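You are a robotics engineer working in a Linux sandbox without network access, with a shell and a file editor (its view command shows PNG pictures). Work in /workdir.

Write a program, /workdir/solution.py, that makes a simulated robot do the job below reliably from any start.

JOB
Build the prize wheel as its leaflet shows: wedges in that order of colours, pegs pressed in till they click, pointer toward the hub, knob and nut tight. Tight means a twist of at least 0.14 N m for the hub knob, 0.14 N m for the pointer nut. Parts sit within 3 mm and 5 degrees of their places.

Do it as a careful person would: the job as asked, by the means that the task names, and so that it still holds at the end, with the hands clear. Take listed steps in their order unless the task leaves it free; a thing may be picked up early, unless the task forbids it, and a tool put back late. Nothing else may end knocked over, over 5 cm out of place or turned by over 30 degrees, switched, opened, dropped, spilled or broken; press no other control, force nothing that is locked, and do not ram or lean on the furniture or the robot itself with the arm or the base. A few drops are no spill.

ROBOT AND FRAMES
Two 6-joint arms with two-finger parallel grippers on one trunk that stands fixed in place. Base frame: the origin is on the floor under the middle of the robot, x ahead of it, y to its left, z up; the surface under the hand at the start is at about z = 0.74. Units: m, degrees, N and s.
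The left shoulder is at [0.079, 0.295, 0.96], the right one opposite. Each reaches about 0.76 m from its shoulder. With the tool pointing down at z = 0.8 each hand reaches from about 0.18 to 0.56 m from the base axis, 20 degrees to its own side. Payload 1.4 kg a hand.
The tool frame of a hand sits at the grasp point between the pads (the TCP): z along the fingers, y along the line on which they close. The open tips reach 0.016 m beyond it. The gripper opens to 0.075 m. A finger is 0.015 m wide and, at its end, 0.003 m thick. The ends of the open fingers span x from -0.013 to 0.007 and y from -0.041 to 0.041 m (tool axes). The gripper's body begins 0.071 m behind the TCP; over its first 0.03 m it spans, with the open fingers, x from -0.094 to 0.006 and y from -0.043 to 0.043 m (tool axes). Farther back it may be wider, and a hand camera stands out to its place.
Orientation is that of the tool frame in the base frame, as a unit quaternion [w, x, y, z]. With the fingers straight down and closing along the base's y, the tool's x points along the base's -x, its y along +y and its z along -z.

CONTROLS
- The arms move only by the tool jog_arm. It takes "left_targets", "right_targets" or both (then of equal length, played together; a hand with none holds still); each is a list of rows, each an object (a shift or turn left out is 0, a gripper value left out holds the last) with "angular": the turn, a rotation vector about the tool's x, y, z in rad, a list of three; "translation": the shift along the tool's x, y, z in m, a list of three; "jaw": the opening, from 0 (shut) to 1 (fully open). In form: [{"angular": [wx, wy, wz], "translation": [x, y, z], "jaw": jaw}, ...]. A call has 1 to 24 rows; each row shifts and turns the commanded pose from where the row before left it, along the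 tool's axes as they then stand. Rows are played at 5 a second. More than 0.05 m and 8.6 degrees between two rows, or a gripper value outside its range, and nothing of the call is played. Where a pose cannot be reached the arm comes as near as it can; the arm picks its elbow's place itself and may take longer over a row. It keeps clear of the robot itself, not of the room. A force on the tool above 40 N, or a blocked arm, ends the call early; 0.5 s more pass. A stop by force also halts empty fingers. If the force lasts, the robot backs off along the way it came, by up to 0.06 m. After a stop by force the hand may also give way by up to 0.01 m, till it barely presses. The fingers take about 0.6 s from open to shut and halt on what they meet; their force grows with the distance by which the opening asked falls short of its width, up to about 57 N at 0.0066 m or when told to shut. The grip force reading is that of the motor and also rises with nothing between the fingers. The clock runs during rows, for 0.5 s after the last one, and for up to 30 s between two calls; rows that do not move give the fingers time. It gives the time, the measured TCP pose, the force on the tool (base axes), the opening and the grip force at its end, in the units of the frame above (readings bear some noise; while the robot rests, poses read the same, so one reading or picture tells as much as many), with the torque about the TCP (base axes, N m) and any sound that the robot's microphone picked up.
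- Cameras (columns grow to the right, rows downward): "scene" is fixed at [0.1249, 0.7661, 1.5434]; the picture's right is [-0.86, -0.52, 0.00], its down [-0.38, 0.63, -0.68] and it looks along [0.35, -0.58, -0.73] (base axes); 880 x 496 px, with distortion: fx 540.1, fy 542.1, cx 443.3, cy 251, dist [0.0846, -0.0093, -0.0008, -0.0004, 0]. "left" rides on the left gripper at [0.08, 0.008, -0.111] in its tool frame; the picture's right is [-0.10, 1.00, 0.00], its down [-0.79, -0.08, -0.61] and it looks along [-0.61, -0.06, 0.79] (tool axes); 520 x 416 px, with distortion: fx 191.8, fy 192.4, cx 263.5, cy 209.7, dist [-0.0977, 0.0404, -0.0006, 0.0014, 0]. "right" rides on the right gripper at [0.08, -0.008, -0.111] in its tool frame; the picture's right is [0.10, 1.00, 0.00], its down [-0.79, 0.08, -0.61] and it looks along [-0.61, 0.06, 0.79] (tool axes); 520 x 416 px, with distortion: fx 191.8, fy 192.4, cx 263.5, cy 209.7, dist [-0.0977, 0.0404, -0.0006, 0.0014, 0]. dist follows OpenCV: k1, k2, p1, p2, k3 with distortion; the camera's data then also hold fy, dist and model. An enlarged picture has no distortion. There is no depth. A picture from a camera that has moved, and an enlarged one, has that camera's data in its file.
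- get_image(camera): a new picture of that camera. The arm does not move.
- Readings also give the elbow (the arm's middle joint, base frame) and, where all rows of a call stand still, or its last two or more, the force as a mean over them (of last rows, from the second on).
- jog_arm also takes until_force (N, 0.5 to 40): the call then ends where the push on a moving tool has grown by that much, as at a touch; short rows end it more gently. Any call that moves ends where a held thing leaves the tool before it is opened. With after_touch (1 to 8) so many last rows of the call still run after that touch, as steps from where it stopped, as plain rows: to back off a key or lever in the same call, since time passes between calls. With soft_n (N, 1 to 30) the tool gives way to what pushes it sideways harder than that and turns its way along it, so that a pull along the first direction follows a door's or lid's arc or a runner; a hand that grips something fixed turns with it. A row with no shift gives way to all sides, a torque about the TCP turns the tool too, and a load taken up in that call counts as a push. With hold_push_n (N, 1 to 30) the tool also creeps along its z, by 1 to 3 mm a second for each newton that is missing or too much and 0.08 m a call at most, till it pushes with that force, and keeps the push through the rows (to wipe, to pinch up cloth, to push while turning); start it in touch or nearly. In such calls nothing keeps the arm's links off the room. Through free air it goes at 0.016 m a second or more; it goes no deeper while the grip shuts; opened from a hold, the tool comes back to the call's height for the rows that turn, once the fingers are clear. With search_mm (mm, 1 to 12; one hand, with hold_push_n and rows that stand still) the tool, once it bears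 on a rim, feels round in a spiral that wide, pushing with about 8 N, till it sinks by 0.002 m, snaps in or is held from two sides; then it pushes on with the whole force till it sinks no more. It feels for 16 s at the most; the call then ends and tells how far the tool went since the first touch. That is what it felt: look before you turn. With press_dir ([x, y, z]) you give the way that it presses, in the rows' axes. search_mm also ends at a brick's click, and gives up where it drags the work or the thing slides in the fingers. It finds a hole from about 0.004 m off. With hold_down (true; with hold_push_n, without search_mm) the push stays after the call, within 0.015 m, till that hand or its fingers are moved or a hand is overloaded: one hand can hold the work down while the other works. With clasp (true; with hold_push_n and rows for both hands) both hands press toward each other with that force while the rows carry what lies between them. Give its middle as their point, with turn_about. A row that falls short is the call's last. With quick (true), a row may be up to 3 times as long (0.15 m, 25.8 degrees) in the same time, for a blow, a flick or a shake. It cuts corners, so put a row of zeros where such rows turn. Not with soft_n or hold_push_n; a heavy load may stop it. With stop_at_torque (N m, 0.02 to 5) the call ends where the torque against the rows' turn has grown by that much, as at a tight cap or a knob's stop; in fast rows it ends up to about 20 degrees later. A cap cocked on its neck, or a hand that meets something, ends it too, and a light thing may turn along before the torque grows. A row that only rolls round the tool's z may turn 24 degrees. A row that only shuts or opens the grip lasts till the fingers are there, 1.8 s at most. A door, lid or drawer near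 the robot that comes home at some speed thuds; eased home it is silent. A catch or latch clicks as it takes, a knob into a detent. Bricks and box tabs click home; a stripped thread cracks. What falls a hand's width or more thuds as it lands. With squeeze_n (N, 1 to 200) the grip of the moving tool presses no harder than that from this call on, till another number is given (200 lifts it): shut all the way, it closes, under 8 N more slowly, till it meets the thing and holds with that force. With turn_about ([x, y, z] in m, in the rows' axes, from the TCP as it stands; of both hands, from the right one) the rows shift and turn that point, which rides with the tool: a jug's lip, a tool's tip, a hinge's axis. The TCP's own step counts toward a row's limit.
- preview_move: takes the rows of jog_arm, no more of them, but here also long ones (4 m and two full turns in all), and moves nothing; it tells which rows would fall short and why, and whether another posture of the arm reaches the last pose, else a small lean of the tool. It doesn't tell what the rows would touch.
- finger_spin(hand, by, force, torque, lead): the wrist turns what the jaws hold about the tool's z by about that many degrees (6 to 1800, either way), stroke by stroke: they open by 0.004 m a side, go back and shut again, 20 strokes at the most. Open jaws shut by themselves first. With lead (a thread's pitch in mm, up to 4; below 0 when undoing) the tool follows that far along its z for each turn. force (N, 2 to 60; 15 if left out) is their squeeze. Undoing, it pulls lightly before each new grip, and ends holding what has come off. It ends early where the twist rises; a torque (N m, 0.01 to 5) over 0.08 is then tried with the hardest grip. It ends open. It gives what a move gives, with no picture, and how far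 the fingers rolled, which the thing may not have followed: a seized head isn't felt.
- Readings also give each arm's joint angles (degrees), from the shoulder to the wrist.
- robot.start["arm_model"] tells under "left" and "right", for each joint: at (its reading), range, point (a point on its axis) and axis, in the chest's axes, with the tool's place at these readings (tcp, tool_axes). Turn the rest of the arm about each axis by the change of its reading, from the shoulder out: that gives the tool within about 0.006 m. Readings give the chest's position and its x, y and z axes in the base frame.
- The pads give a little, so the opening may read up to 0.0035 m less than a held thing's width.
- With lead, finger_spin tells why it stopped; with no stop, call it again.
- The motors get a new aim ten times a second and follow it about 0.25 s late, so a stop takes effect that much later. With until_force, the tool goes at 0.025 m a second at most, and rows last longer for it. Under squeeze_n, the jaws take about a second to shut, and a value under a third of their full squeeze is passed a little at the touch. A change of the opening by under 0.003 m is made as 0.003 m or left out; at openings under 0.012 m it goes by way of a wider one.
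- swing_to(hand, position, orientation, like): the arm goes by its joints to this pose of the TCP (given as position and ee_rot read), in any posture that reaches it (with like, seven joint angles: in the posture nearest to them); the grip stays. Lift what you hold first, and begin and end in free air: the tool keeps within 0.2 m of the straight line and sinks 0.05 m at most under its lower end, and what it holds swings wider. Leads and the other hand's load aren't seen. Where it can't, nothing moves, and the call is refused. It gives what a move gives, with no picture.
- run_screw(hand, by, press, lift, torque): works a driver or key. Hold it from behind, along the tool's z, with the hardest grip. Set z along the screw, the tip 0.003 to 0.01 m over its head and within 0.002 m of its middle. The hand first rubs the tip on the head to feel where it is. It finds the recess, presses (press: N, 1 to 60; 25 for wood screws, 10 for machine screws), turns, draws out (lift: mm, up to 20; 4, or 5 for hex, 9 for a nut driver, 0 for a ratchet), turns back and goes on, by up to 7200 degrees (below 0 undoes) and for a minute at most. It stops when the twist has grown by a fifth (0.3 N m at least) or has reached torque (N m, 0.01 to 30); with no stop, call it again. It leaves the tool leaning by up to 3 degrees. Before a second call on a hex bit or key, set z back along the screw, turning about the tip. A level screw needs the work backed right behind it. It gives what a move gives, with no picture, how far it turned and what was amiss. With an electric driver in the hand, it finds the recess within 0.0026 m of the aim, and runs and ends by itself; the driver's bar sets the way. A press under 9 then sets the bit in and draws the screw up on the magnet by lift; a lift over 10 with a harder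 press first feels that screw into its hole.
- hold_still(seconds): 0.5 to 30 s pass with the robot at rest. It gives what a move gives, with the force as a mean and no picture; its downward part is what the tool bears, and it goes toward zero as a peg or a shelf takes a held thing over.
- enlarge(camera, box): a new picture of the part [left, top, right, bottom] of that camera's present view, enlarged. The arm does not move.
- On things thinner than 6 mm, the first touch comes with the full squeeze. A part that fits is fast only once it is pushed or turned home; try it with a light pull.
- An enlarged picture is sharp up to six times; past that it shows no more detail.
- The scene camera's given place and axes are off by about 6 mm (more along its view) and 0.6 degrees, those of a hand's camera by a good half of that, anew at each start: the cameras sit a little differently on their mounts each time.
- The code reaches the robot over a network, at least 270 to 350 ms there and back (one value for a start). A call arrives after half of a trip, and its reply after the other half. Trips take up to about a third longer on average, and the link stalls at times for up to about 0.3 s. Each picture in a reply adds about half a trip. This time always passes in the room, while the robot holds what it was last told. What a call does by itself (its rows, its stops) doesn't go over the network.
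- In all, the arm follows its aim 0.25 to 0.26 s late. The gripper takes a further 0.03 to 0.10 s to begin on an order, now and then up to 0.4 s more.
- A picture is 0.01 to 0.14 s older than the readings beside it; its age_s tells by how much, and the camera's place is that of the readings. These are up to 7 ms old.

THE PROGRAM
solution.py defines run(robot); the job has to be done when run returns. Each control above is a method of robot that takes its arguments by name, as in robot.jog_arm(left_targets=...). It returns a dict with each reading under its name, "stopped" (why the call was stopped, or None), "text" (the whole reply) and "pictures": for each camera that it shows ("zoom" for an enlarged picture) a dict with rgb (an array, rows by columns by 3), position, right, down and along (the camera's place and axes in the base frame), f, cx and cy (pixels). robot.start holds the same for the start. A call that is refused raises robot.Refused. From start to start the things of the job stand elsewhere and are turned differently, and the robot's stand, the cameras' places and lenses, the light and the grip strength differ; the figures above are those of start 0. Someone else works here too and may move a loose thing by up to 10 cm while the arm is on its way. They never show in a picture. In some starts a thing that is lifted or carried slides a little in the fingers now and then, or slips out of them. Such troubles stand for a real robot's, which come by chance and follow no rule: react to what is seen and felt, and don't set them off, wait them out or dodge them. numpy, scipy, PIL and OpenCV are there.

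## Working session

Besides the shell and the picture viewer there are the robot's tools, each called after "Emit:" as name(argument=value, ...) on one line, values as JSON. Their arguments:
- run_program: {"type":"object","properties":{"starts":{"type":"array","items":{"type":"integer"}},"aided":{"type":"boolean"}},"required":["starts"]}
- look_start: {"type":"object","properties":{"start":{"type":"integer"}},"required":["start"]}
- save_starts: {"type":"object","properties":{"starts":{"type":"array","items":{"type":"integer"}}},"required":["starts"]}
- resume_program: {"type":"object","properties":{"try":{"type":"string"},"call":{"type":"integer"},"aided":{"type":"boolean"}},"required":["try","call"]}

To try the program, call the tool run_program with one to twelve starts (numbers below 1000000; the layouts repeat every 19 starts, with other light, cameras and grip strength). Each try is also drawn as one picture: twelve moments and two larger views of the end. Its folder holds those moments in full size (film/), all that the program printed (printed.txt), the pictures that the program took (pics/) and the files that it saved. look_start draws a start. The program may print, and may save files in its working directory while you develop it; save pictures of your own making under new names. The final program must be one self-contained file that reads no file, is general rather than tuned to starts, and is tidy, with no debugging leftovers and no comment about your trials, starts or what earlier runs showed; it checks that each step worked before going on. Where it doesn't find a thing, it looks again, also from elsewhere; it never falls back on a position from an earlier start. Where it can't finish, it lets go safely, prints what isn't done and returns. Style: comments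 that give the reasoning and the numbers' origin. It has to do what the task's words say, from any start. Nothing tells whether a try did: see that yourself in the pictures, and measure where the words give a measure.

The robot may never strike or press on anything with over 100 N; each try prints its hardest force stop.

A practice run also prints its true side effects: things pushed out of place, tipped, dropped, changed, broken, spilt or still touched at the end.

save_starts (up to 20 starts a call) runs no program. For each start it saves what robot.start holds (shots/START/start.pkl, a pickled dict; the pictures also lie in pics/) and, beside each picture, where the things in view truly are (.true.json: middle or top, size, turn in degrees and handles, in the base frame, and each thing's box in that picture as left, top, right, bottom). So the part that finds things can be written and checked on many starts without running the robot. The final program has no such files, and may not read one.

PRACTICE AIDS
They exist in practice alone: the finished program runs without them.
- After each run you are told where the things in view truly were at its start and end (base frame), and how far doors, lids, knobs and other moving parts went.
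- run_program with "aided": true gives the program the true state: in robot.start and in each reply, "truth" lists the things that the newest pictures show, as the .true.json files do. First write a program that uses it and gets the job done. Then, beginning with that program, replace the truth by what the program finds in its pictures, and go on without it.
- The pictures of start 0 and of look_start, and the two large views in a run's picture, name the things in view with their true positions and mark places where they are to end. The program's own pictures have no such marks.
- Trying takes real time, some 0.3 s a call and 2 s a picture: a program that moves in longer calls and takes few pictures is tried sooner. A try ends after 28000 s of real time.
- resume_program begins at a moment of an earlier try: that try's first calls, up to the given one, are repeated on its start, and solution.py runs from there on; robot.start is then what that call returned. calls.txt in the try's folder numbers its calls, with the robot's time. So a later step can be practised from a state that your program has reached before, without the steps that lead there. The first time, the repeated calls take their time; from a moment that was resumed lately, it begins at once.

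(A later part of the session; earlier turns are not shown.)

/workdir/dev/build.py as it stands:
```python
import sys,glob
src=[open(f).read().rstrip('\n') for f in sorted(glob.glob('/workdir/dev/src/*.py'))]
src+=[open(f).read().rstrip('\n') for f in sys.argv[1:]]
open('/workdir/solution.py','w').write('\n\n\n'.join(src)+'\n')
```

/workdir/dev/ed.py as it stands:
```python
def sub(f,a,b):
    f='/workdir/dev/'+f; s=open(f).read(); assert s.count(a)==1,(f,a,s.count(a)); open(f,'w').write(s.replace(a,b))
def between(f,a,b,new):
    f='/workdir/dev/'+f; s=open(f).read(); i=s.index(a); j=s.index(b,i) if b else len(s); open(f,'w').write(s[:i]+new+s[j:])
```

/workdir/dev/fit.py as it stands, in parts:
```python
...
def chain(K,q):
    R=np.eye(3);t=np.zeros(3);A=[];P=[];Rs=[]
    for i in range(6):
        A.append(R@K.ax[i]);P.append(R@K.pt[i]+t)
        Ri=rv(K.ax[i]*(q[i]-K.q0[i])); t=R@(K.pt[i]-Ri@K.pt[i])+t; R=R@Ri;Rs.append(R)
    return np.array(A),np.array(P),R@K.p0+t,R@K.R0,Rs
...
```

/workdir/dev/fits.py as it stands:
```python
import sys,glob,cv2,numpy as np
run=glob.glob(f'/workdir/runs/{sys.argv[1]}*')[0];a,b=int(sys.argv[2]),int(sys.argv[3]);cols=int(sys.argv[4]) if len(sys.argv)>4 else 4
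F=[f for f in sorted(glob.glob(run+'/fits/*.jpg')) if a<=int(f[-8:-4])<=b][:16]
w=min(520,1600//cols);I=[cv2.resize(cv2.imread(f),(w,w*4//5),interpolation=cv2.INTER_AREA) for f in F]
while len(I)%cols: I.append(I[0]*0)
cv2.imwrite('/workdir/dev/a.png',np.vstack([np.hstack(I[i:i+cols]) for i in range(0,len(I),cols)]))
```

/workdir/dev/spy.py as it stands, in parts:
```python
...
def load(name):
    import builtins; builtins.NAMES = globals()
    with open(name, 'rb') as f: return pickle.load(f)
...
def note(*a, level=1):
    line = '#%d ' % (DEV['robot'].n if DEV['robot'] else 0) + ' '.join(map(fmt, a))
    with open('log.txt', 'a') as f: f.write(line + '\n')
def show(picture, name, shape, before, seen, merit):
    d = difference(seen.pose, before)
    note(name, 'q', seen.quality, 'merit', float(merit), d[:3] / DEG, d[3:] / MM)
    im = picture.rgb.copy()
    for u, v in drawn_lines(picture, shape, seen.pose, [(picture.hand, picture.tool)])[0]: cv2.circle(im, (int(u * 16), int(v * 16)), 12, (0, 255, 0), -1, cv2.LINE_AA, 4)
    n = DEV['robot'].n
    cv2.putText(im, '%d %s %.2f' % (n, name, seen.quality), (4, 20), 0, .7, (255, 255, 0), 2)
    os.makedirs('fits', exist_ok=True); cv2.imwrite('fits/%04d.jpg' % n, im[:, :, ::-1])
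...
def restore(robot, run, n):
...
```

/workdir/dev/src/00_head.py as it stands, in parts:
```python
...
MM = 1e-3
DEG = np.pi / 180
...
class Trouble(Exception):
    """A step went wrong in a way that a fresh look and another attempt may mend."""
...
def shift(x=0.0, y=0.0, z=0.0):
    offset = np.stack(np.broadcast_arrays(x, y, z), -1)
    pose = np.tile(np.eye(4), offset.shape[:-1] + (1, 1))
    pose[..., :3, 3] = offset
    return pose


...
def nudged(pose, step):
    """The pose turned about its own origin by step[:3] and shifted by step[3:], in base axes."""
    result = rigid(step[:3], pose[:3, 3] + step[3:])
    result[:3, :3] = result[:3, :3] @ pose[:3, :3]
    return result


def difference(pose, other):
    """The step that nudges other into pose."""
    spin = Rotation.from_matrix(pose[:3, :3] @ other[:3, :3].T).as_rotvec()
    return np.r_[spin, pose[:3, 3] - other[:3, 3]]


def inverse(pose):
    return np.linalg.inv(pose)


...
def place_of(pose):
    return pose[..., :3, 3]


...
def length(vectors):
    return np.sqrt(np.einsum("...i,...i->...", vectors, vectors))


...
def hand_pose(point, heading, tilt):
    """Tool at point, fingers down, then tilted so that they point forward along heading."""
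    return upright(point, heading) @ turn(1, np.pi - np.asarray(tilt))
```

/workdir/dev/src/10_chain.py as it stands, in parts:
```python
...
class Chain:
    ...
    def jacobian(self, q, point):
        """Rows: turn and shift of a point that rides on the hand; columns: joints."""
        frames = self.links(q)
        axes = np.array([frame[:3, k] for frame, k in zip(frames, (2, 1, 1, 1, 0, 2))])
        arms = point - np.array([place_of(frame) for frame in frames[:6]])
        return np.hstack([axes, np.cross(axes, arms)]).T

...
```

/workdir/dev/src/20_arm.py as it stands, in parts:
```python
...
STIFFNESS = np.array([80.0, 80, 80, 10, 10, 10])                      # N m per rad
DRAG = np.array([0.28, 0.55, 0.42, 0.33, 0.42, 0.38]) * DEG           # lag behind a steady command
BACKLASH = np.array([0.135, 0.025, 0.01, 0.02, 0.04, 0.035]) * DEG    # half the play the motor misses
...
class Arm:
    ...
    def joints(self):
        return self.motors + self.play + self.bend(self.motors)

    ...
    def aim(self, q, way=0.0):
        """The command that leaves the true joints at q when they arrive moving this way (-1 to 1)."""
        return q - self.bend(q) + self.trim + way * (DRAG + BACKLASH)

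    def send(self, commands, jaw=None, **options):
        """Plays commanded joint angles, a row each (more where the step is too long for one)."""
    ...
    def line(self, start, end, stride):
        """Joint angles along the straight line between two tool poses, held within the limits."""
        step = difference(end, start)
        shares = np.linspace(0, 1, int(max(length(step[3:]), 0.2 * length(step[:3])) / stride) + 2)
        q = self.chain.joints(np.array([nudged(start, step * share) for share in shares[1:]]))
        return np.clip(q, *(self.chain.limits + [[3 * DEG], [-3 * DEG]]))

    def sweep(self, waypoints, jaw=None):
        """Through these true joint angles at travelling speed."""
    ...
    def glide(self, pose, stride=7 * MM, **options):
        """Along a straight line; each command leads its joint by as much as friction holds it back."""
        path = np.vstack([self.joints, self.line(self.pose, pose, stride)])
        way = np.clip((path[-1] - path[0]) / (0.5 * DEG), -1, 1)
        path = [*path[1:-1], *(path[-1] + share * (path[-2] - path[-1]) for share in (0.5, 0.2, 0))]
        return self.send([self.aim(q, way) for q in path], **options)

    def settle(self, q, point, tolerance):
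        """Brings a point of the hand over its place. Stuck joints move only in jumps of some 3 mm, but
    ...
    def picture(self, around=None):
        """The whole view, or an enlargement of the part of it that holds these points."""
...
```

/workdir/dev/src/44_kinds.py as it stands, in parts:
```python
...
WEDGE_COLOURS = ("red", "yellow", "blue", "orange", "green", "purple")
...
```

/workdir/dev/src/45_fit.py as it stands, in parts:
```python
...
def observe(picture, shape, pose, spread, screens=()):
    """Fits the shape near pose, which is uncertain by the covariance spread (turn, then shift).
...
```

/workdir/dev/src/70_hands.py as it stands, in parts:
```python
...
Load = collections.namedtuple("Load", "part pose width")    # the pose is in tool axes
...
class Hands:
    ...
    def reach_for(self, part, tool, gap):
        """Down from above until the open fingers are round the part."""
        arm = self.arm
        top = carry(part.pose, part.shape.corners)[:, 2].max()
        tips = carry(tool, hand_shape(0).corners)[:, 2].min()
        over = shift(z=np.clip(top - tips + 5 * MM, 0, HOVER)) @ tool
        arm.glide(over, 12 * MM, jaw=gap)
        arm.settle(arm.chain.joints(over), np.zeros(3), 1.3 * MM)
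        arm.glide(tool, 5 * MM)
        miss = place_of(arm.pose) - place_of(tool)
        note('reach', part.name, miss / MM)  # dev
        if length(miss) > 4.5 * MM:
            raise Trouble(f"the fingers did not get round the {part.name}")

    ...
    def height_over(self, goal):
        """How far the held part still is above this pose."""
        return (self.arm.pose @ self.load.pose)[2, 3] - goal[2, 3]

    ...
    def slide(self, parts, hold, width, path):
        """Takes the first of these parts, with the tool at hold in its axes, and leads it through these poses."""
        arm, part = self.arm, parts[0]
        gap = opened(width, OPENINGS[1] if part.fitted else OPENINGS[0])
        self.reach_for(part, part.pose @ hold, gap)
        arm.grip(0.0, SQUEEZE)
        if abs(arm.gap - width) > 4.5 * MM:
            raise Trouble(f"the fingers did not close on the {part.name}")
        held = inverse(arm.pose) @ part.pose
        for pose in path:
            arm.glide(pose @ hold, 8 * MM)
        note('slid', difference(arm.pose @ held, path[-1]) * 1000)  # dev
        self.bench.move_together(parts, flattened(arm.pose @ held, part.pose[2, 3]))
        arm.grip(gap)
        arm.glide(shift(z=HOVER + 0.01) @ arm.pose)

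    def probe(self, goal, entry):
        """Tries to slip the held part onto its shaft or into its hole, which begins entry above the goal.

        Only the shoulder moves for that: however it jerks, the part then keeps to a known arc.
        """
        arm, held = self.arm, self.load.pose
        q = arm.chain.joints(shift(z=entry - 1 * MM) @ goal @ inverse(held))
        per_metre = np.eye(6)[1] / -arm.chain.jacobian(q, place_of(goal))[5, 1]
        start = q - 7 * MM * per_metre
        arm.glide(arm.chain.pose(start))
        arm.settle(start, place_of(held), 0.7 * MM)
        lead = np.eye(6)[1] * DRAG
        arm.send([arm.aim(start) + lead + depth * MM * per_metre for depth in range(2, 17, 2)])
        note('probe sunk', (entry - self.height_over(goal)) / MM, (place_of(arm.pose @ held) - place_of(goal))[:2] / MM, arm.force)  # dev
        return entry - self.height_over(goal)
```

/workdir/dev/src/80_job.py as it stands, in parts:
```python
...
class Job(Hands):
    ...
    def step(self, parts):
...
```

View /workdir/dev/a.png

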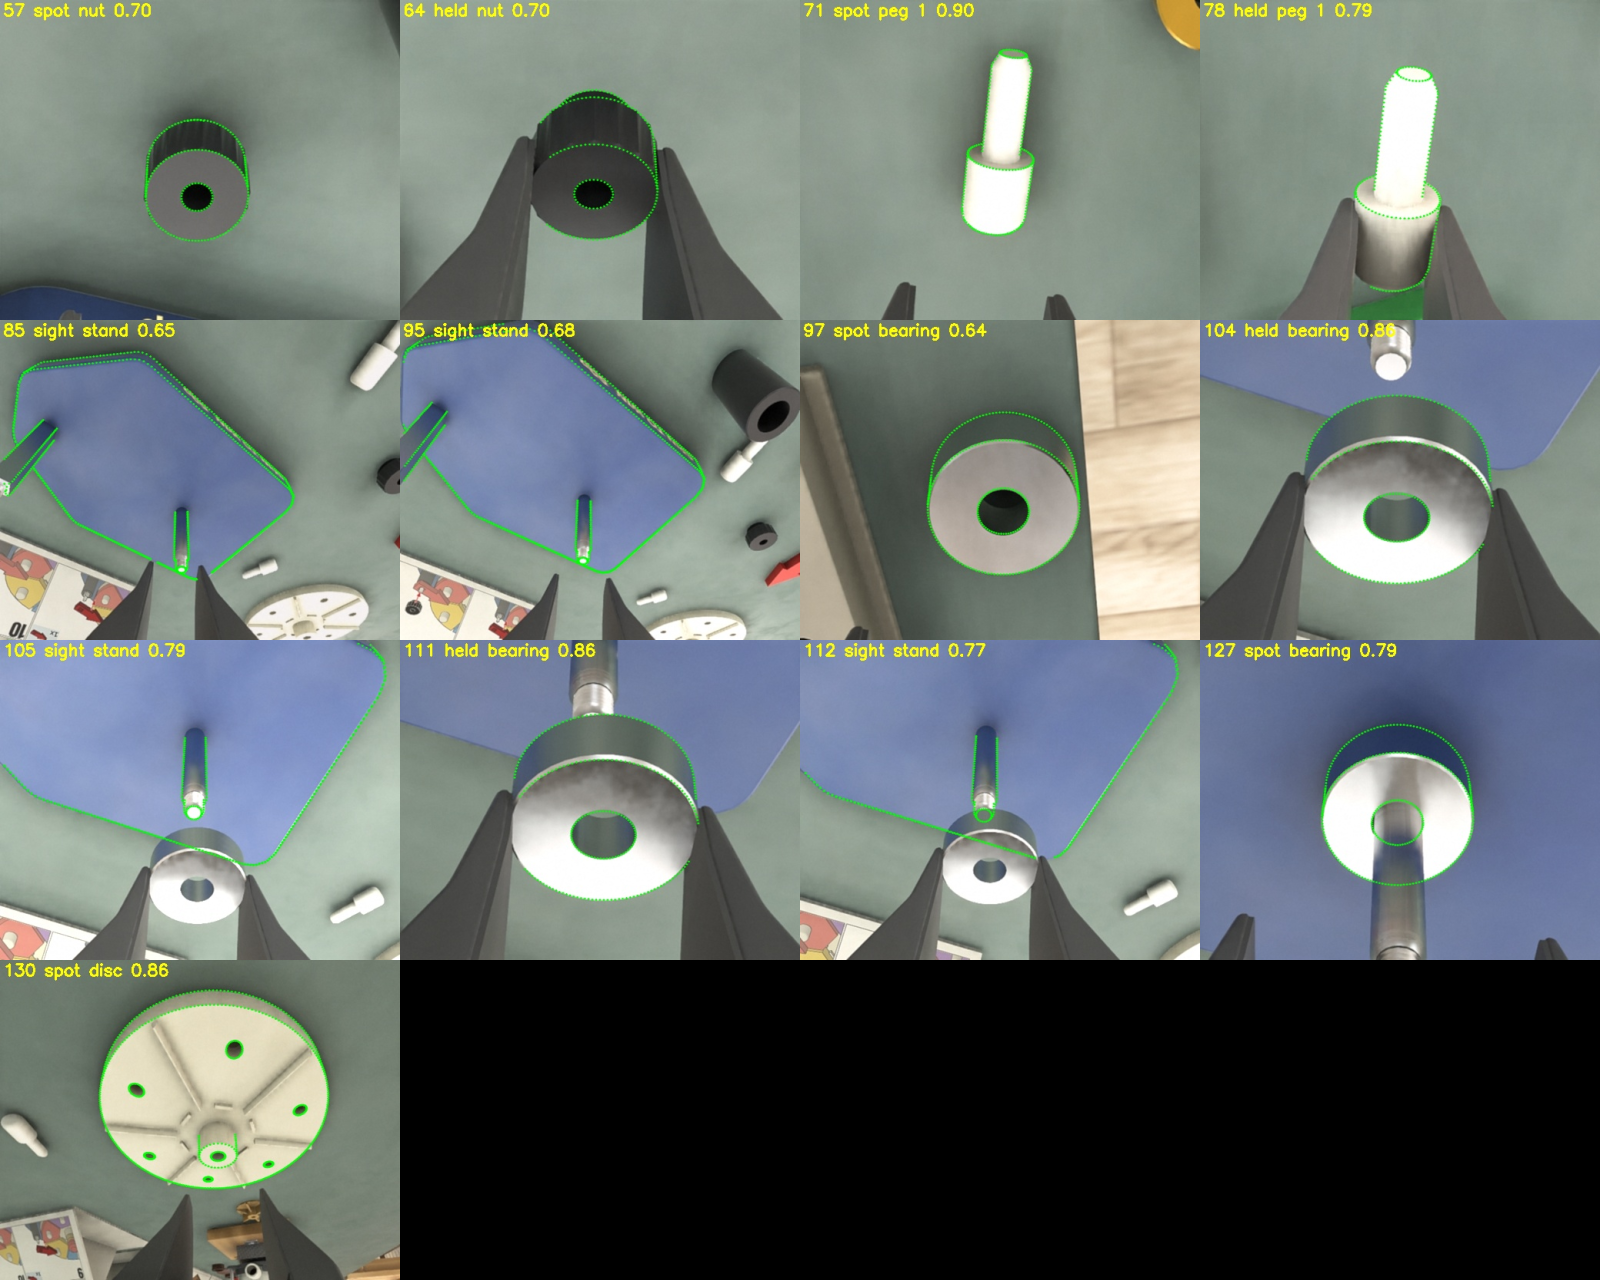

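```bash
cd /workdir; cat > dev/e.py <<'EOF'
exec(open('/workdir/dev/ed.py').read())
sub('src/20_arm.py',"""        return self.send([self.aim(q, way) for q in path], **options)
""","""        self.send([self.aim(q, way) for q in path], **options)
        note('  glide', way, (path[-1] - self.joints) / DEG, level=2)  # dev
""")
sub('src/20_arm.py',"DRAG = np.array([0.28, 0.55, 0.42, 0.33, 0.42, 0.38])","DRAG = np.array([0.28, 0.9, 0.65, 0.42, 0.42, 0.38])")
between('src/70_hands.py',"        lead = np.eye(6)[1] * DRAG",None,'''        # Friction takes up to 11 mm of the command; what is left pushes with 7 N at the most.
        for first, last in ((8, 21), (22, 25), (26, 29)):
            arm.send([arm.aim(start + depth * MM * per_metre) for depth in range(first, last, 2)])
            sunk = entry - self.height_over(goal)
            note('probe sunk', sunk / MM, (place_of(arm.pose @ held) - place_of(goal))[:2] / MM, arm.force)  # dev
            if sunk > 4 * MM:
                break
        return sunk
''')
sub('src/70_hands.py',"""        miss = place_of(arm.pose) - place_of(tool)
        note('reach', part.name, miss / MM)  # dev
        if length(miss) > 4.5 * MM:
""","""        note('reach', part.name, (place_of(arm.pose) - place_of(tool)) / MM)  # dev
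        if length(place_of(arm.pose) - place_of(tool)) > 2.2 * MM:
            arm.settle(arm.chain.joints(tool), np.zeros(3), 1.5 * MM)
        if length(place_of(arm.pose) - place_of(tool)) > 4 * MM:
""")
sub('src/70_hands.py',"""            arm.glide(pose @ hold, 8 * MM)
""","""            arm.glide(pose @ hold, 8 * MM)
        # The drag bends the soft arm; so much farther it has to aim.
        arm.glide(nudged(pose @ hold, difference(pose @ hold, arm.pose)), 5 * MM)
""")
sub('spy.py',"    line = '#%d '","    if level > 1: a = ('~', *a)\n    line = '#%d '")
EOF
python dev/e.py
cat > dev/x4.py <<'EOF'
def run(robot):
    job = restore(robot, '019_start1', 127); P = job.bench.parts
    try:
        job.step([P['disc']]); job.step([P[c + ' wedge'] for c in WEDGE_COLOURS])
    finally:
        note('END')
EOF
python dev/build.py dev/spy.py dev/x4.py; tail -3 runs/019_start1/calls.txt
```

```text
134 273.0 s jog_arm
135 275.4 s jog_arm
136 277.4 s jog_arm
```

Emit:
resume_program(try="019_start1", call=127)

```text
start 1: the program crashed; ended at 284 s after 12 calls; force stops 0; side effects: pw disc is still touched; picture: runs/020_start1/film.png
truly, at the start (base frame, m): wheel stand middle [0.54, -0.081, 0.79], turned -90.0 degrees; thrust bearing middle [0.303, 0.042, 0.746], turned 5.0 degrees; wheel disc middle [0.596, 0.203, 0.756], turned 154.0 degrees; prize wedge middle [0.563, -0.271, 0.746], turned 106.0 degrees; prize wedge middle [0.349, -0.373, 0.746], turned 12.0 degrees; prize wedge middle [0.439, -0.36, 0.746], turned 18.0 degrees; prize wedge middle [0.34, -0.266, 0.746], turned -167.0 degrees; prize wedge middle [0.536, -0.399, 0.746], turned -113.0 degrees; prize wedge middle [0.429, -0.255, 0.746], turned -175.0 degrees;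 hub collar middle [0.355, -0.189, 0.745], turned 147.0 degrees; pointer post middle [0.388, -0.066, 0.77], turned 37.0 degrees; pointer middle [0.429, 0.139, 0.745], turned -164.0 degrees; wheel peg middle [0.327, -0.04, 0.747], turned 144.0 degrees; wheel peg middle [0.557, 0.063, 0.747], turned 164.0 degrees; wheel peg middle [0.414, 0.249, 0.747], turned 85.0 degrees; wheel peg middle [0.4, -0.167, 0.747], turned 159.0 degrees
truly, at the end (base frame, m): wheel stand middle [0.494, -0.119, 0.79], turned -86.0 degrees; thrust bearing middle [0.492, -0.093, 0.767], turned -52.0 degrees; wheel disc middle [0.489, -0.092, 0.86], turned 124.0 degrees; prize wedge middle [0.563, -0.271, 0.746], turned 106.0 degrees; prize wedge middle [0.349, -0.373, 0.746], turned 12.0 degrees; prize wedge middle [0.439, -0.36, 0.746], turned 18.0 degrees; prize wedge middle [0.34, -0.266, 0.746], turned -167.0 degrees; prize wedge middle [0.536, -0.399, 0.746], turned -113.0 degrees; prize wedge middle [0.429, -0.255, 0.746], turned -175.0 degrees; hub collar middle [0.355, -0.189, 0.745], turned 147.0 degrees; pointer post middle [0.388, -0.066, 0.77], turned 37.0 degrees; pointer middle [0.429, 0.139, 0.745], turned -164.0 degrees; wheel peg middle [0.327, -0.04, 0.747], turned 144.0 degrees; wheel peg middle [0.557, 0.063, 0.747], turned 164.0 degrees; wheel peg middle [0.414, 0.249, 0.747], turned 85.0 degrees; wheel peg middle [0.509, -0.328, 0.747], turned 7.0 degrees
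Traceback (most recent call last):
  File "solution.py", line 1794, in run
    job.step([P['disc']]); job.step([P[c + ' wedge'] for c in WEDGE_COLOURS])
    ~~~~~~~~^^^^^^^^^^^^^
  File "solution.py", line 1711, in step
    self.fit(part, leg.goal) if leg.final else self.put_down(leg.goal)
    ~~~~~~~~^^^^^^^^^^^^^^^^
  File "solution.py", line 1676, in fit
    self.check_load()
    ~~~~~~~~~~~~~~~^^
  File "solution.py", line 1534, in check_load
    raise Trouble(f"the {part.name} has shifted in the fingers")
<run_path>.Trouble: the disc has shifted in the fingers
```

```bash
cd /workdir; cat runs/020_start1/log.txt; python dev/fits.py 020 0 999 2
```

```text
#127 PLAN disc left cost 0.85 final True tilt 31.21
#127 ~ travel right ease 2 floor 0.12
#128 ~ travel left ease 2 floor 0.04
#130 spot disc q 0.86 merit 0.78 [-0.1 0.1 0.0] [1.0 -0.2 0.4]
#131 ~   glide [-0.3 1.0 0.9 -1.0 0.9 -0.5] [-0.1 -0.0 -0.2 -0.7 0.3 -0.1]
#132 settle [2.6 -1.3 3.7] [-0.1 -0.2 -0.2 -0.2 -0.0 -0.1]
#133 settle [0.7 -1.3 1.4] [-0.1 -0.0 -0.2 0.1 0.1 0.2]
#134 settle [1.1 -1.0 1.4] [-0.1 0.0 -0.3 0.1 -0.0 -0.1]
#135 settle [-1.0 -0.2 -0.8] [-0.0 0.1 -0.0 0.2 -0.0 -0.1]
#136 ~   glide [-0.1 1.0 1.0 -1.0 -0.1 -0.2] [-0.0 0.2 -0.2 0.3 -0.0 -0.1]
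#136 reach disc [0.4 0.2 1.0]
#137 gap 26.70 of 28.00
#137 ~ travel left ease 2 floor 0.16
#139 held disc q 0.32 merit 0.00 [-1.9 -2.3 -2.1] [0.2 0.8 -1.5]
#139 END
```

View /workdir/dev/a.png

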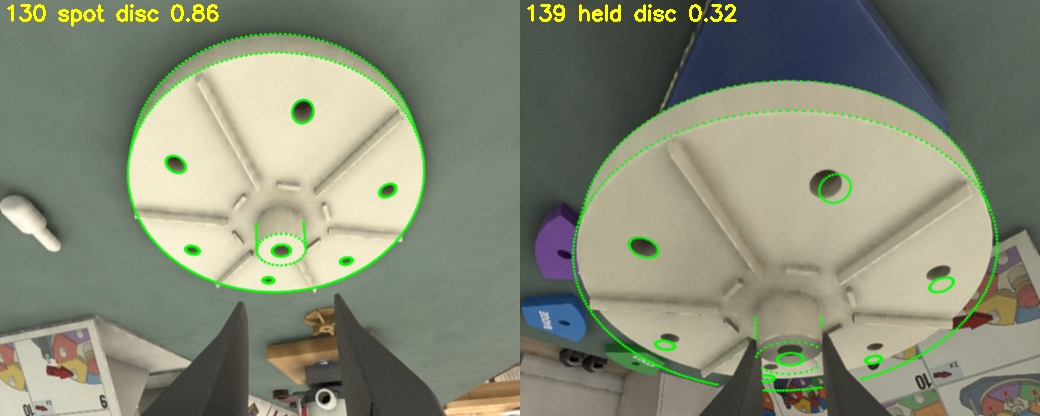

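```bash
cd /workdir; cat > dev/e.py <<'EOF'
exec(open('/workdir/dev/ed.py').read())
between('src/70_hands.py',"        axes = np.kron(np.eye(2), picture.tool","    def height_over",'''        # Between the pads it can slide and swing, but hardly move along their closing line.
        axes = np.kron(np.eye(2), picture.tool[:3, :3])
        firm, loose = (axes @ np.diag(np.r_[np.multiply(turns, DEG), np.multiply(shifts, MM)] ** 2) @ axes.T
                       for turns, shifts in (((1, 2, 2), (0.8, 0.8, 0.8)), ((2, 7, 4), (3.5, 1.2, 3.5))))
        hand = [(picture.hand, picture.tool)]
        seen = observe(picture, part.shape, picture.tool @ held, firm, hand)
        show(picture, 'held ' + part.name, part.shape, picture.tool @ held, seen, 0)  # dev
        for _ in range(3):
            other = observe(picture, part.shape, seen.pose, loose, hand)
            if other.quality < seen.quality + 0.05:
                break
            seen = other
            show(picture, 'SLID ' + part.name, part.shape, picture.tool @ held, seen, 0)  # dev
        if seen.quality < 0.4:
            raise Trouble(f"the {part.name} has shifted in the fingers")
        self.load = Load(part, inverse(picture.tool) @ seen.pose, width)
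        note('  change in tool axes', difference(self.load.pose, held)[:3] / DEG, difference(self.load.pose, held)[3:] / MM, 'gap', arm.gap / MM)  # dev

''')
EOF
python dev/e.py
cat >> dev/spy.py <<'EOF'
def run(robot):
    import traceback
    try: main(robot)
    except Exception: note(traceback.format_exc()[-900:]); print('failed')
    note('END')
EOF
cat > dev/x4.py <<'EOF'
def main(robot):
    job = restore(robot, '019_start1', 127); P = job.bench.parts
    job.step([P['disc']]); job.step([P[c + ' wedge'] for c in WEDGE_COLOURS])
EOF
python dev/build.py dev/spy.py dev/x4.py
```

```text
(no output)
```

Emit:
resume_program(try="019_start1", call=127)

```text
start 1: the program ran to its end; ended at 536 s after 136 calls; force stops 0; side effects: pw yellow is still touched; picture: runs/021_start1/film.png
truly, at the start (base frame, m): wheel stand middle [0.54, -0.081, 0.79], turned -90.0 degrees; thrust bearing middle [0.303, 0.042, 0.746], turned 5.0 degrees; wheel disc middle [0.596, 0.203, 0.756], turned 154.0 degrees; prize wedge middle [0.563, -0.271, 0.746], turned 106.0 degrees; prize wedge middle [0.349, -0.373, 0.746], turned 12.0 degrees; prize wedge middle [0.439, -0.36, 0.746], turned 18.0 degrees; prize wedge middle [0.34, -0.266, 0.746], turned -167.0 degrees; prize wedge middle [0.536, -0.399, 0.746], turned -113.0 degrees; prize wedge middle [0.429, -0.255, 0.746], turned -175.0 degrees; hub collar middle [0.355, -0.189, 0.745], turned 147.0 degrees; pointer post middle [0.388, -0.066, 0.77], turned 37.0 degrees; pointer middle [0.429, 0.139, 0.745], turned -164.0 degrees; wheel peg middle [0.327, -0.04, 0.747], turned 144.0 degrees; wheel peg middle [0.557, 0.063, 0.747], turned 164.0 degrees; wheel peg middle [0.414, 0.249, 0.747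], turned 85.0 degrees; wheel peg middle [0.4, -0.167, 0.747], turned 159.0 degrees
truly, at the end (base frame, m): wheel stand middle [0.494, -0.119, 0.79], turned -86.0 degrees; thrust bearing middle [0.492, -0.093, 0.767], turned -54.0 degrees; wheel disc middle [0.492, -0.094, 0.789], turned 111.0 degrees; prize wedge middle [0.563, -0.271, 0.746], turned 106.0 degrees; prize wedge middle [0.523, -0.048, 0.826], turned 51.0 degrees; prize wedge middle [0.467, -0.038, 0.791], turned 111.0 degrees; prize wedge middle [0.438, -0.085, 0.791], turned 172.0 degrees; prize wedge middle [0.458, -0.136, 0.791], turned -129.0 degrees; prize wedge middle [0.513, -0.146, 0.791], turned -68.0 degrees; hub collar middle [0.355, -0.189, 0.745], turned 147.0 degrees; pointer post middle [0.388, -0.066, 0.77], turned 37.0 degrees; pointer middle [0.429, 0.139, 0.745], turned -164.0 degrees; wheel peg middle [0.327, -0.04, 0.747], turned 144.0 degrees; wheel peg middle [0.557, 0.063, 0.747], turned 164.0 degrees; wheel peg middle [0.414, 0.249, 0.747], turned 85.0 degrees; wheel peg middle [0.509, -0.328, 0.747], turned 7.0 degrees
failed
```

```bash
cd /workdir; grep -v '~' runs/021_start1/log.txt | cut -c1-130 | head -150
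```

```text
#127 PLAN disc left cost 0.85 final True tilt 31.21
#130 spot disc q 0.87 merit 0.78 [-0.1 0.1 0.0] [0.9 -0.1 0.4]
#132 settle [2.4 -1.1 2.8] [-0.1 -0.1 -0.2 -0.2 -0.1 -0.1]
#133 settle [0.3 -0.8 1.0] [-0.1 -0.2 0.1 -0.2 0.0 0.1]
#134 reach disc [-2.4 0.9 -1.5]
#135 settle [0.6 -0.7 -0.2] [-0.0 0.2 -0.4 0.3 0.1 -0.0]
#136 gap 26.90 of 28.00
#138 held disc q 0.75 merit 0.00 [-0.1 -0.0 0.0] [0.6 0.3 0.1]
#138   change in tool axes [0.1 -0.1 -0.1] [-0.3 0.6 0.0] gap 26.80
#139 sight stand q 0.51 merit 0.00 [-0.6 -0.2 -0.1] [1.2 -0.4 -0.9]
#141 settle [4.0 -1.9 6.6] [0.1 -0.3 -0.5 -0.2 -0.2 -0.1]
#142 settle [3.8 -1.7 7.3] [0.1 -0.3 -0.7 0.0 -0.1 0.2]
#143 settle [1.4 -1.5 1.5] [0.1 -0.0 -0.1 -0.3 0.3 0.1]
#144 settle [-1.0 0.5 -2.7] [0.1 -0.0 0.6 -0.4 0.3 0.1]
#145 settle [-0.3 -0.3 -0.5] [0.0 0.1 0.0 -0.0 0.2 0.1]
#146 probe sunk -1.06 [0.1 0.4] [-1.7 1.0 -0.5]
#147 probe sunk 3.62 [-1.2 0.6] [-4.2 3.4 -1.9]
#148 probe sunk 8.78 [-1.6 0.1] [-5.8 4.9 -0.5]
#149 lower 43.72 -> 30.84 [-0.6 0.3] [3.2 -3.4 0.2]
#150 lower 30.84 -> 19.10 [-0.9 0.4] [-0.1 -0.3 -0.1]
#151 lower 19.10 -> 5.96 [-0.8 0.4] [0.0 0.9 0.8]
#152 lower 5.96 -> 2.16 [-0.5 0.1] [-1.0 1.3 3.7]
#153 lower 2.16 -> 2.07 [-0.4 0.0] [1.6 -2.3 2.9]
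#156 spot disc q 0.86 merit 0.84 [0.1 -0.1 -0.0] [-2.0 -0.7 2.8]
#156 CHECKPOINT
#156 PLAN blue wedge right cost 0.15 final True tilt 0.08
#160 spot blue wedge q 0.91 merit 0.88 [-0.1 -0.2 -0.0] [0.4 -0.4 -0.6]
#162 settle [-1.0 0.8 -0.0] [0.2 -0.0 0.1 0.1 0.2 0.1]
#163 reach blue wedge [1.2 -0.1 0.0]
#164 gap 65.50 of 66.60
#166 held blue wedge q 0.78 merit 0.00 [0.4 -0.2 0.0] [1.1 0.7 0.1]
#166   change in tool axes [0.3 -0.4 -0.0] [-0.6 -1.2 -0.0] gap 65.50
#167 sight disc q 0.80 merit 0.00 [0.4 0.2 -0.1] [-2.2 0.8 1.0]
#169 settle [-1.0 -1.9 -0.9] [-0.1 -0.0 0.3 0.1 0.1 -0.2]
#170 settle [0.1 -0.0 -0.4] [-0.0 -0.1 0.3 -0.3 0.0 -0.1]
#171 lower 16.44 -> 3.60 [0.0 0.1] [0.5 0.0 0.9]
#172 lower 3.60 -> -1.54 [0.8 0.6] [2.1 0.5 2.2]
#173 wedge in [11.3 4.1 -0.9 0.0 0.8 0.1]
#176 spot blue wedge q 0.49 merit 0.42 [-0.5 -1.2 -8.6] [1.0 2.1 7.5]
#176 CHECKPOINT
#176 PLAN purple wedge right cost 0.56 final True tilt 16.33
#178 spot purple wedge q 0.87 merit 0.85 [-0.0 0.1 -0.2] [0.0 -0.2 -1.5]
#180 settle [1.3 -0.7 1.2] [-0.1 -0.1 -0.2 0.1 0.1 -0.0]
#181 settle [-1.0 0.7 0.3] [0.1 -0.2 0.2 0.0 0.1 0.2]
#182 reach purple wedge [-0.3 -1.0 -0.3]
#183 gap 65.50 of 66.60
#186 held purple wedge q 0.81 merit 0.00 [0.8 0.0 -0.5] [1.1 0.6 0.1]
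#186   change in tool axes [0.1 -0.8 0.5] [-0.5 -1.1 0.1] gap 65.50
#187 sight disc q 0.85 merit 0.00 [-0.1 -0.0 -8.2] [-0.6 -0.2 0.7]
#189 settle [-1.4 0.6 0.0] [0.0 -0.0 0.1 0.2 -0.2 0.1]
#190 settle [-1.2 -0.5 -2.6] [0.1 0.0 0.6 -0.5 0.2 0.1]
#191 settle [1.2 1.4 -0.5] [0.1 0.2 -0.3 -0.2 -0.1 0.1]
#192 settle [0.0 0.9 0.3] [0.1 0.2 -0.4 0.3 -0.1 0.1]
#193 lower 15.72 -> 2.36 [-0.1 -1.0] [0.2 0.3 1.7]
#194 lower 2.36 -> 1.42 [0.0 -1.0] [-8.6 -2.2 2.3]
#195 wedge in [-3.0 -4.6 -4.2 -0.4 0.8 1.6]
#198 spot purple wedge q 0.87 merit 0.83 [0.2 -0.1 -3.3] [-2.9 -1.6 -0.1]
#198 CHECKPOINT
#198 PLAN green wedge right cost 0.90 final True tilt 7.96
#200 spot green wedge q 0.82 merit 0.80 [-0.3 -0.1 -0.0] [0.6 -0.9 0.3]
#202 settle [2.0 0.0 -0.1] [0.1 0.3 -0.5 -0.0 0.1 0.2]
#203 settle [-2.8 1.2 -4.4] [0.1 0.1 0.8 -0.4 0.1 0.0]
#204 settle [-0.7 0.6 2.5] [0.1 -0.4 0.3 0.2 0.1 0.0]
#205 settle [2.3 0.3 3.5] [0.1 -0.1 -0.6 0.3 -0.0 -0.1]
#206 settle [1.1 1.0 2.1] [0.1 -0.1 -0.3 0.3 -0.2 -0.1]
#207 settle [1.3 0.6 0.8] [0.1 0.0 -0.2 -0.0 -0.1 -0.1]
#208 reach green wedge [-1.5 -0.5 -0.3]
#209 gap 49.00 of 50.00
#211 held green wedge q 0.74 merit 0.00 [0.4 -0.2 -0.2] [-0.7 -1.3 0.8]
#211   change in tool axes [-0.4 0.0 0.2] [-0.2 -1.4 -0.8] gap 49.00
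#212 sight disc q 0.72 merit 0.00 [-0.2 -0.2 -4.4] [0.9 -1.1 -1.1]
#214 settle [-0.1 -0.0 1.8] [-0.0 -0.4 0.2 -0.0 -0.0 0.1]
#215 lower 14.21 -> 0.83 [0.7 0.2] [-0.2 -0.7 0.7]
#216 wedge in [-4.7 10.8 5.0 -0.0 1.3 0.2]
#219 spot green wedge q 0.80 merit 0.77 [-0.1 -0.2 0.3] [0.0 1.5 0.6]
#219 CHECKPOINT
#219 PLAN orange wedge right cost 1.15 final True tilt 0.15
#222 spot orange wedge q 0.92 merit 0.89 [-0.1 0.2 -0.0] [-0.0 0.8 -0.9]
#224 settle [-1.2 -1.2 -0.7] [-0.3 -0.0 0.3 -0.1 -0.2 -0.2]
#225 settle [-1.4 -0.8 -0.1] [0.1 -0.0 0.2 0.1 0.3 0.1]
#226 settle [0.0 0.1 0.9] [0.1 -0.1 -0.1 0.3 0.1 0.1]
#227 reach orange wedge [-3.2 -1.3 -2.1]
#228 settle [0.6 0.7 0.2] [0.1 -0.0 -0.0 -0.2 0.0 0.3]
#229 gap 49.50 of 50.00
#231 held orange wedge q 0.76 merit 0.00 [0.1 0.2 -0.3] [1.1 0.4 -0.6]
#231   change in tool axes [-0.2 -0.1 0.3] [-0.5 -1.0 0.6] gap 49.00
#232 sight disc q 0.64 merit 0.00 [0.0 0.2 0.3] [-0.0 0.9 0.3]
#234 settle [-0.1 2.8 0.2] [0.3 0.2 -0.4 0.1 0.0 0.0]
#235 settle [-1.2 0.3 -0.1] [0.1 -0.1 0.3 -0.1 -0.0 0.1]
#236 settle [-0.9 -0.2 -0.6] [0.0 -0.1 0.4 -0.2 -0.0 0.0]
#237 lower 16.63 -> 4.19 [0.6 0.3] [0.0 -0.1 0.4]
#238 lower 4.19 -> -1.22 [0.4 1.1] [0.9 0.8 2.8]
#239 wedge in [-4.1 6.1 -1.9 2.0 0.3 0.4]
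#242 spot orange wedge q 0.89 merit 0.84 [0.0 -0.3 0.1] [0.2 0.2 1.2]
#242 CHECKPOINT
#242 PLAN yellow wedge right cost 1.72 final True tilt 23.97
#245 spot yellow wedge q 0.79 merit 0.78 [-0.2 0.3 -0.0] [-0.4 -0.1 -0.7]
#247 settle [0.2 -1.2 0.5] [-0.2 -0.2 0.2 -0.3 -0.0 -0.2]
#248 reach yellow wedge [-1.2 1.4 -1.0]
#249 gap 48.80 of 50.00
#251 held yellow wedge q 0.75 merit 0.00 [-0.3 0.5 -0.0] [-1.1 -0.5 -0.5]
#251   change in tool axes [0.5 0.2 -0.2] [0.8 -1.0 0.2] gap 48.80
#252 sight disc q 0.36 merit 0.00 [0.2 -0.1 -0.7] [-4.1 2.3 1.1]
#254 settle [-0.4 -2.2 -3.1] [-0.1 -0.4 1.6 -1.1 0.1 0.1]
#255 settle [1.5 -0.0 5.6] [-0.1 -0.4 -0.5 0.4 -0.1 -0.1]
#256 settle [0.9 -0.2 1.5] [-0.1 0.1 -0.6 0.4 -0.2 -0.1]
#257 lower 14.47 -> 4.02 [-0.5 0.1] [6.6 4.6 4.4]
#258 lower 4.02 -> 3.31 [-0.6 -0.0] [-1.4 -0.7 3.1]
#259 wedge in [12.0 -21.0 -2.8 0.5 -0.2 5.1]
#262 held yellow wedge q 0.78 merit 0.00 [0.1 0.3 -0.1] [-0.2 0.1 0.1]
#262   change in tool axes [0.1 0.3 0.0] [0.1 -0.1 -0.2] gap 48.80
#263 sight disc q 0.32 merit 0.00 [-0.1 -0.0 -0.2] [-1.3 1.1 -0.9]
#263 ack (most recent call last):
  File "solution.py", line 1801, in run
    try: main(robot)
  File "solution.py", line 1808, in main
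    job.step([P['disc']]); job.step([P[c + ' wedge'] for c in WEDGE_COLOURS])
  File "solution.py", line 1721, in step
    self.fit(part, leg.goal) if leg.final else self.put_down(leg.goal)
  File "solution.py", line 1687, in fit
    self.sight(parts, place_of(shift(z=entry) @ anchor.pose @ seat), 0.1 if part.shape is DISC else 0.035, 3 if on_wheel else 1)
  File "solution.py", line 1473, in sight
    raise Trouble(f"the {parts[0].name} is not where it was")
<run_path>.Trouble: the disc is not where it was

#263 END
```

```bash
cd /workdir; python dev/fits.py 021 167 999 4
```

```text
(no output)
```

View /workdir/dev/a.png

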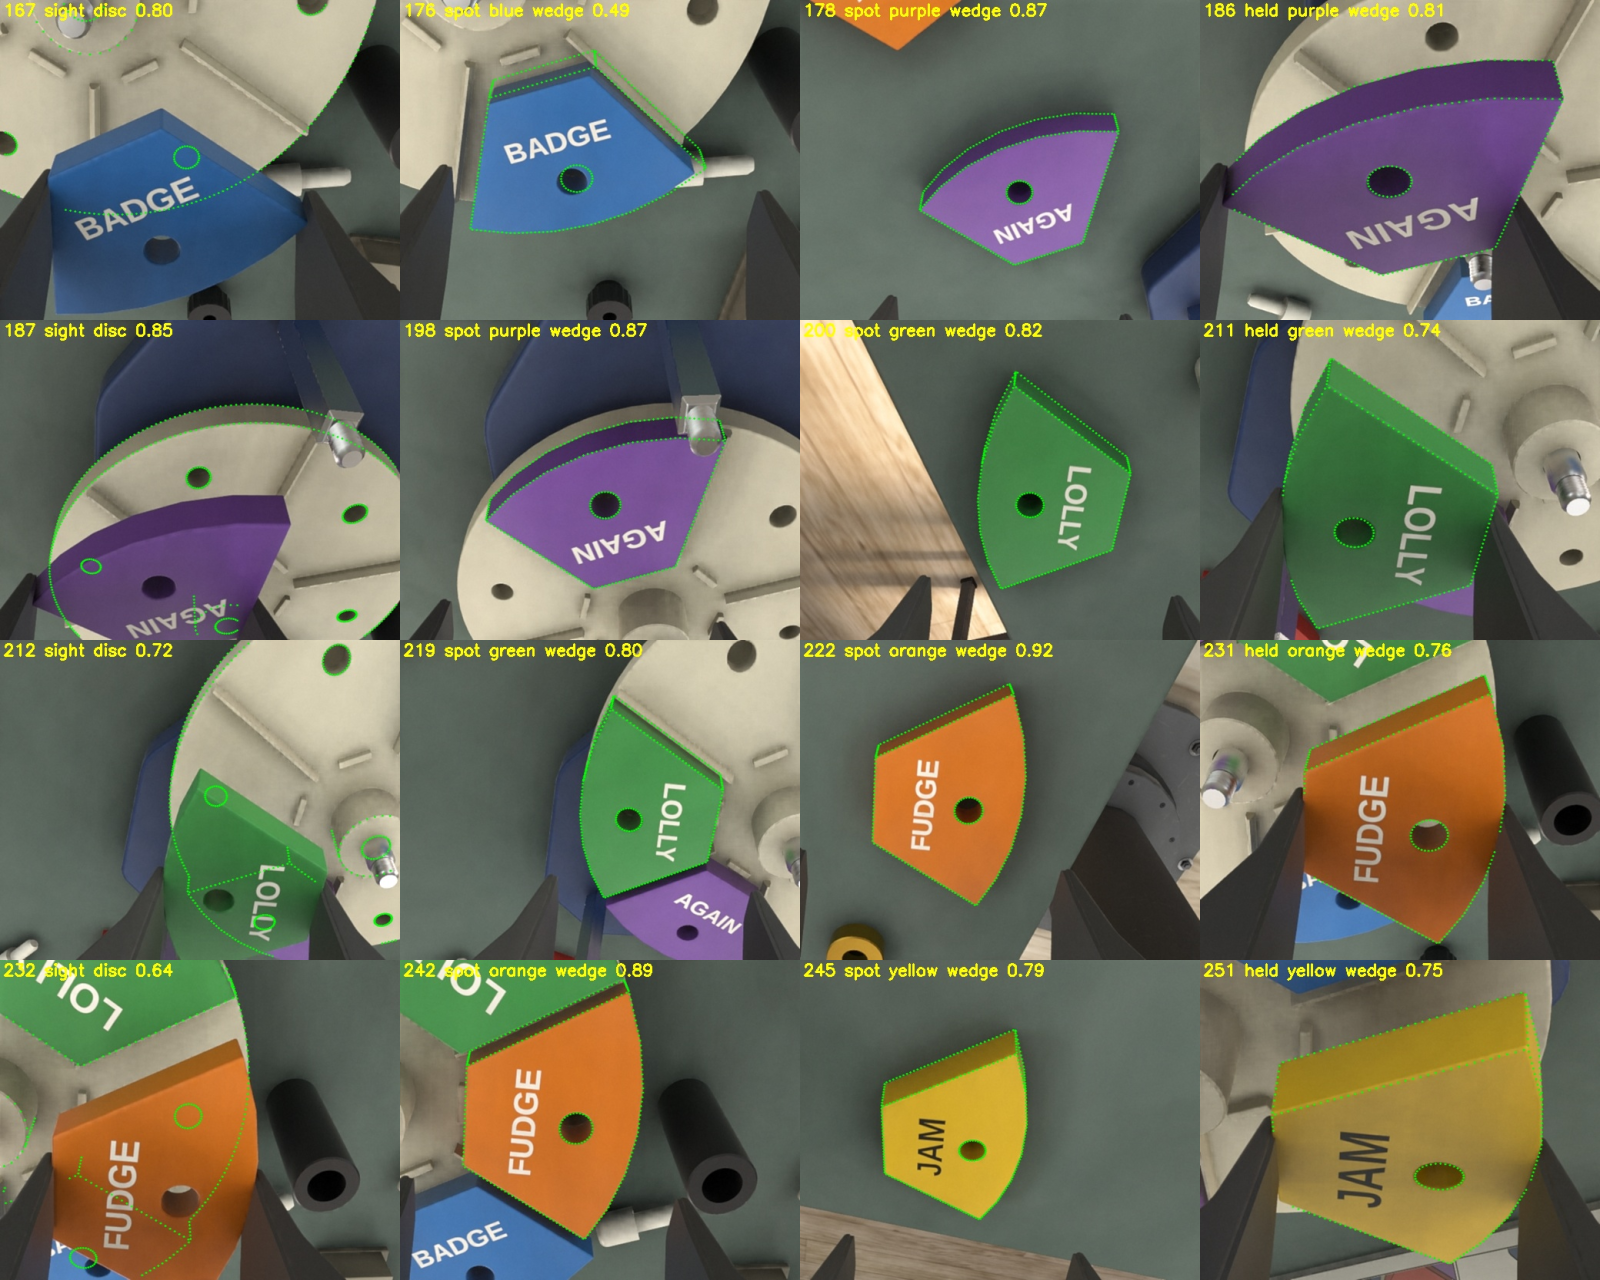

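```bash
cd /workdir; cat > dev/x3.py <<'EOF'
def main(robot):
    job = restore(robot, '019_start1', 127); a = job.arm; rng = np.random.default_rng(0)
    prof = {'now': ([0, .8, -.45, .35, .5, .4], np.linspace(2, .5, 7)), 'big7': ([0, 1, -.7, .45, .45, .4], np.linspace(2, .5, 7)),
            'big11': ([0, 1, -.7, .45, .45, .4], np.linspace(2, .5, 11)), 'big11b': ([0, 1, -.7, -.45, .45, .4], np.linspace(2, .5, 11)), 'big15': ([0, 1, -.7, .45, .45, .4], np.linspace(1.8, .4, 15))}
    for x, y, z, h, t in [(.36,-.3,.16,0,0),(.5,-.15,.2,20,8),(.62,-.2,.2,10,35),(.5,-.2,.2,10,62)]:
        T = hand_pose([x, y, z], h * DEG, t * DEG); q = a.chain.joints(T); a.trim *= 0
        a.sweep([a.chain.joints(shift(z=.02) @ T), q]); J = a.chain.jacobian(q, place_of(T))[3:]
        for name, (D, amp) in prof.items():
            E = []
            for k in range(8):
                g = q + np.r_[0, rng.normal(0, .5, 5)] * DEG
                a.send([a.aim(g) + np.array(D) * DEG * u * (-1) ** i for i, u in enumerate(list(amp) + [0])])
                E.append((a.joints - g) * [0, 1, 1, 1, 1, 1])
            E = np.array(E); note(t, '%-7s' % name, 'mean', str((E.mean(0)[1:] / DEG).round(2)), 'sd', str((E.std(0)[1:] / DEG).round(2)), (E @ J.T).std(0) / MM)
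EOF
python dev/build.py dev/spy.py dev/x3.py
```

```text
(no output)
```

Emit:
resume_program(try="019_start1", call=127)

```text
start 1: the program ran to its end; ended at 756 s after 164 calls; force stops 0; side effects: none; picture: runs/022_start1/film.png
truly, at the start (base frame, m): wheel stand middle [0.54, -0.081, 0.79], turned -90.0 degrees; thrust bearing middle [0.303, 0.042, 0.746], turned 5.0 degrees; wheel disc middle [0.596, 0.203, 0.756], turned 154.0 degrees; prize wedge middle [0.563, -0.271, 0.746], turned 106.0 degrees; prize wedge middle [0.349, -0.373, 0.746], turned 12.0 degrees; prize wedge middle [0.439, -0.36, 0.746], turned 18.0 degrees; prize wedge middle [0.34, -0.266, 0.746], turned -167.0 degrees; prize wedge middle [0.536, -0.399, 0.746], turned -113.0 degrees; prize wedge middle [0.429, -0.255, 0.746], turned -175.0 degrees; hub collar middle [0.355, -0.189, 0.745], turned 147.0 degrees; pointer post middle [0.388, -0.066, 0.77], turned 37.0 degrees; pointer middle [0.429, 0.139, 0.745], turned -164.0 degrees; wheel peg middle [0.327, -0.04, 0.747], turned 144.0 degrees; wheel peg middle [0.557, 0.063, 0.747], turned 164.0 degrees; wheel peg middle [0.414, 0.249, 0.747], turned 85.0 degrees; wheel peg middle [0.4, -0.167, 0.747], turned 159.0 degrees
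truly, at the end (base frame, m): wheel stand middle [0.494, -0.119, 0.79], turned -86.0 degrees; thrust bearing middle [0.492, -0.093, 0.767], turned -52.0 degrees; wheel disc middle [0.596, 0.203, 0.756], turned 154.0 degrees; prize wedge middle [0.563, -0.271, 0.746], turned 106.0 degrees; prize wedge middle [0.349, -0.373, 0.746], turned 12.0 degrees; prize wedge middle [0.439, -0.36, 0.746], turned 18.0 degrees; prize wedge middle [0.34, -0.266, 0.746], turned -167.0 degrees; prize wedge middle [0.536, -0.399, 0.746], turned -113.0 degrees; prize wedge middle [0.429, -0.255, 0.746], turned -175.0 degrees; hub collar middle [0.355, -0.189, 0.745], turned 147.0 degrees; pointer post middle [0.388, -0.066, 0.77], turned 37.0 degrees; pointer middle [0.429, 0.139, 0.745], turned -164.0 degrees; wheel peg middle [0.327, -0.04, 0.747], turned 144.0 degrees; wheel peg middle [0.557, 0.063, 0.747], turned 164.0 degrees; wheel peg middle [0.414, 0.249, 0.747], turned 85.0 degrees; wheel peg middle [0.509, -0.328, 0.747], turned 7.0 degrees
```

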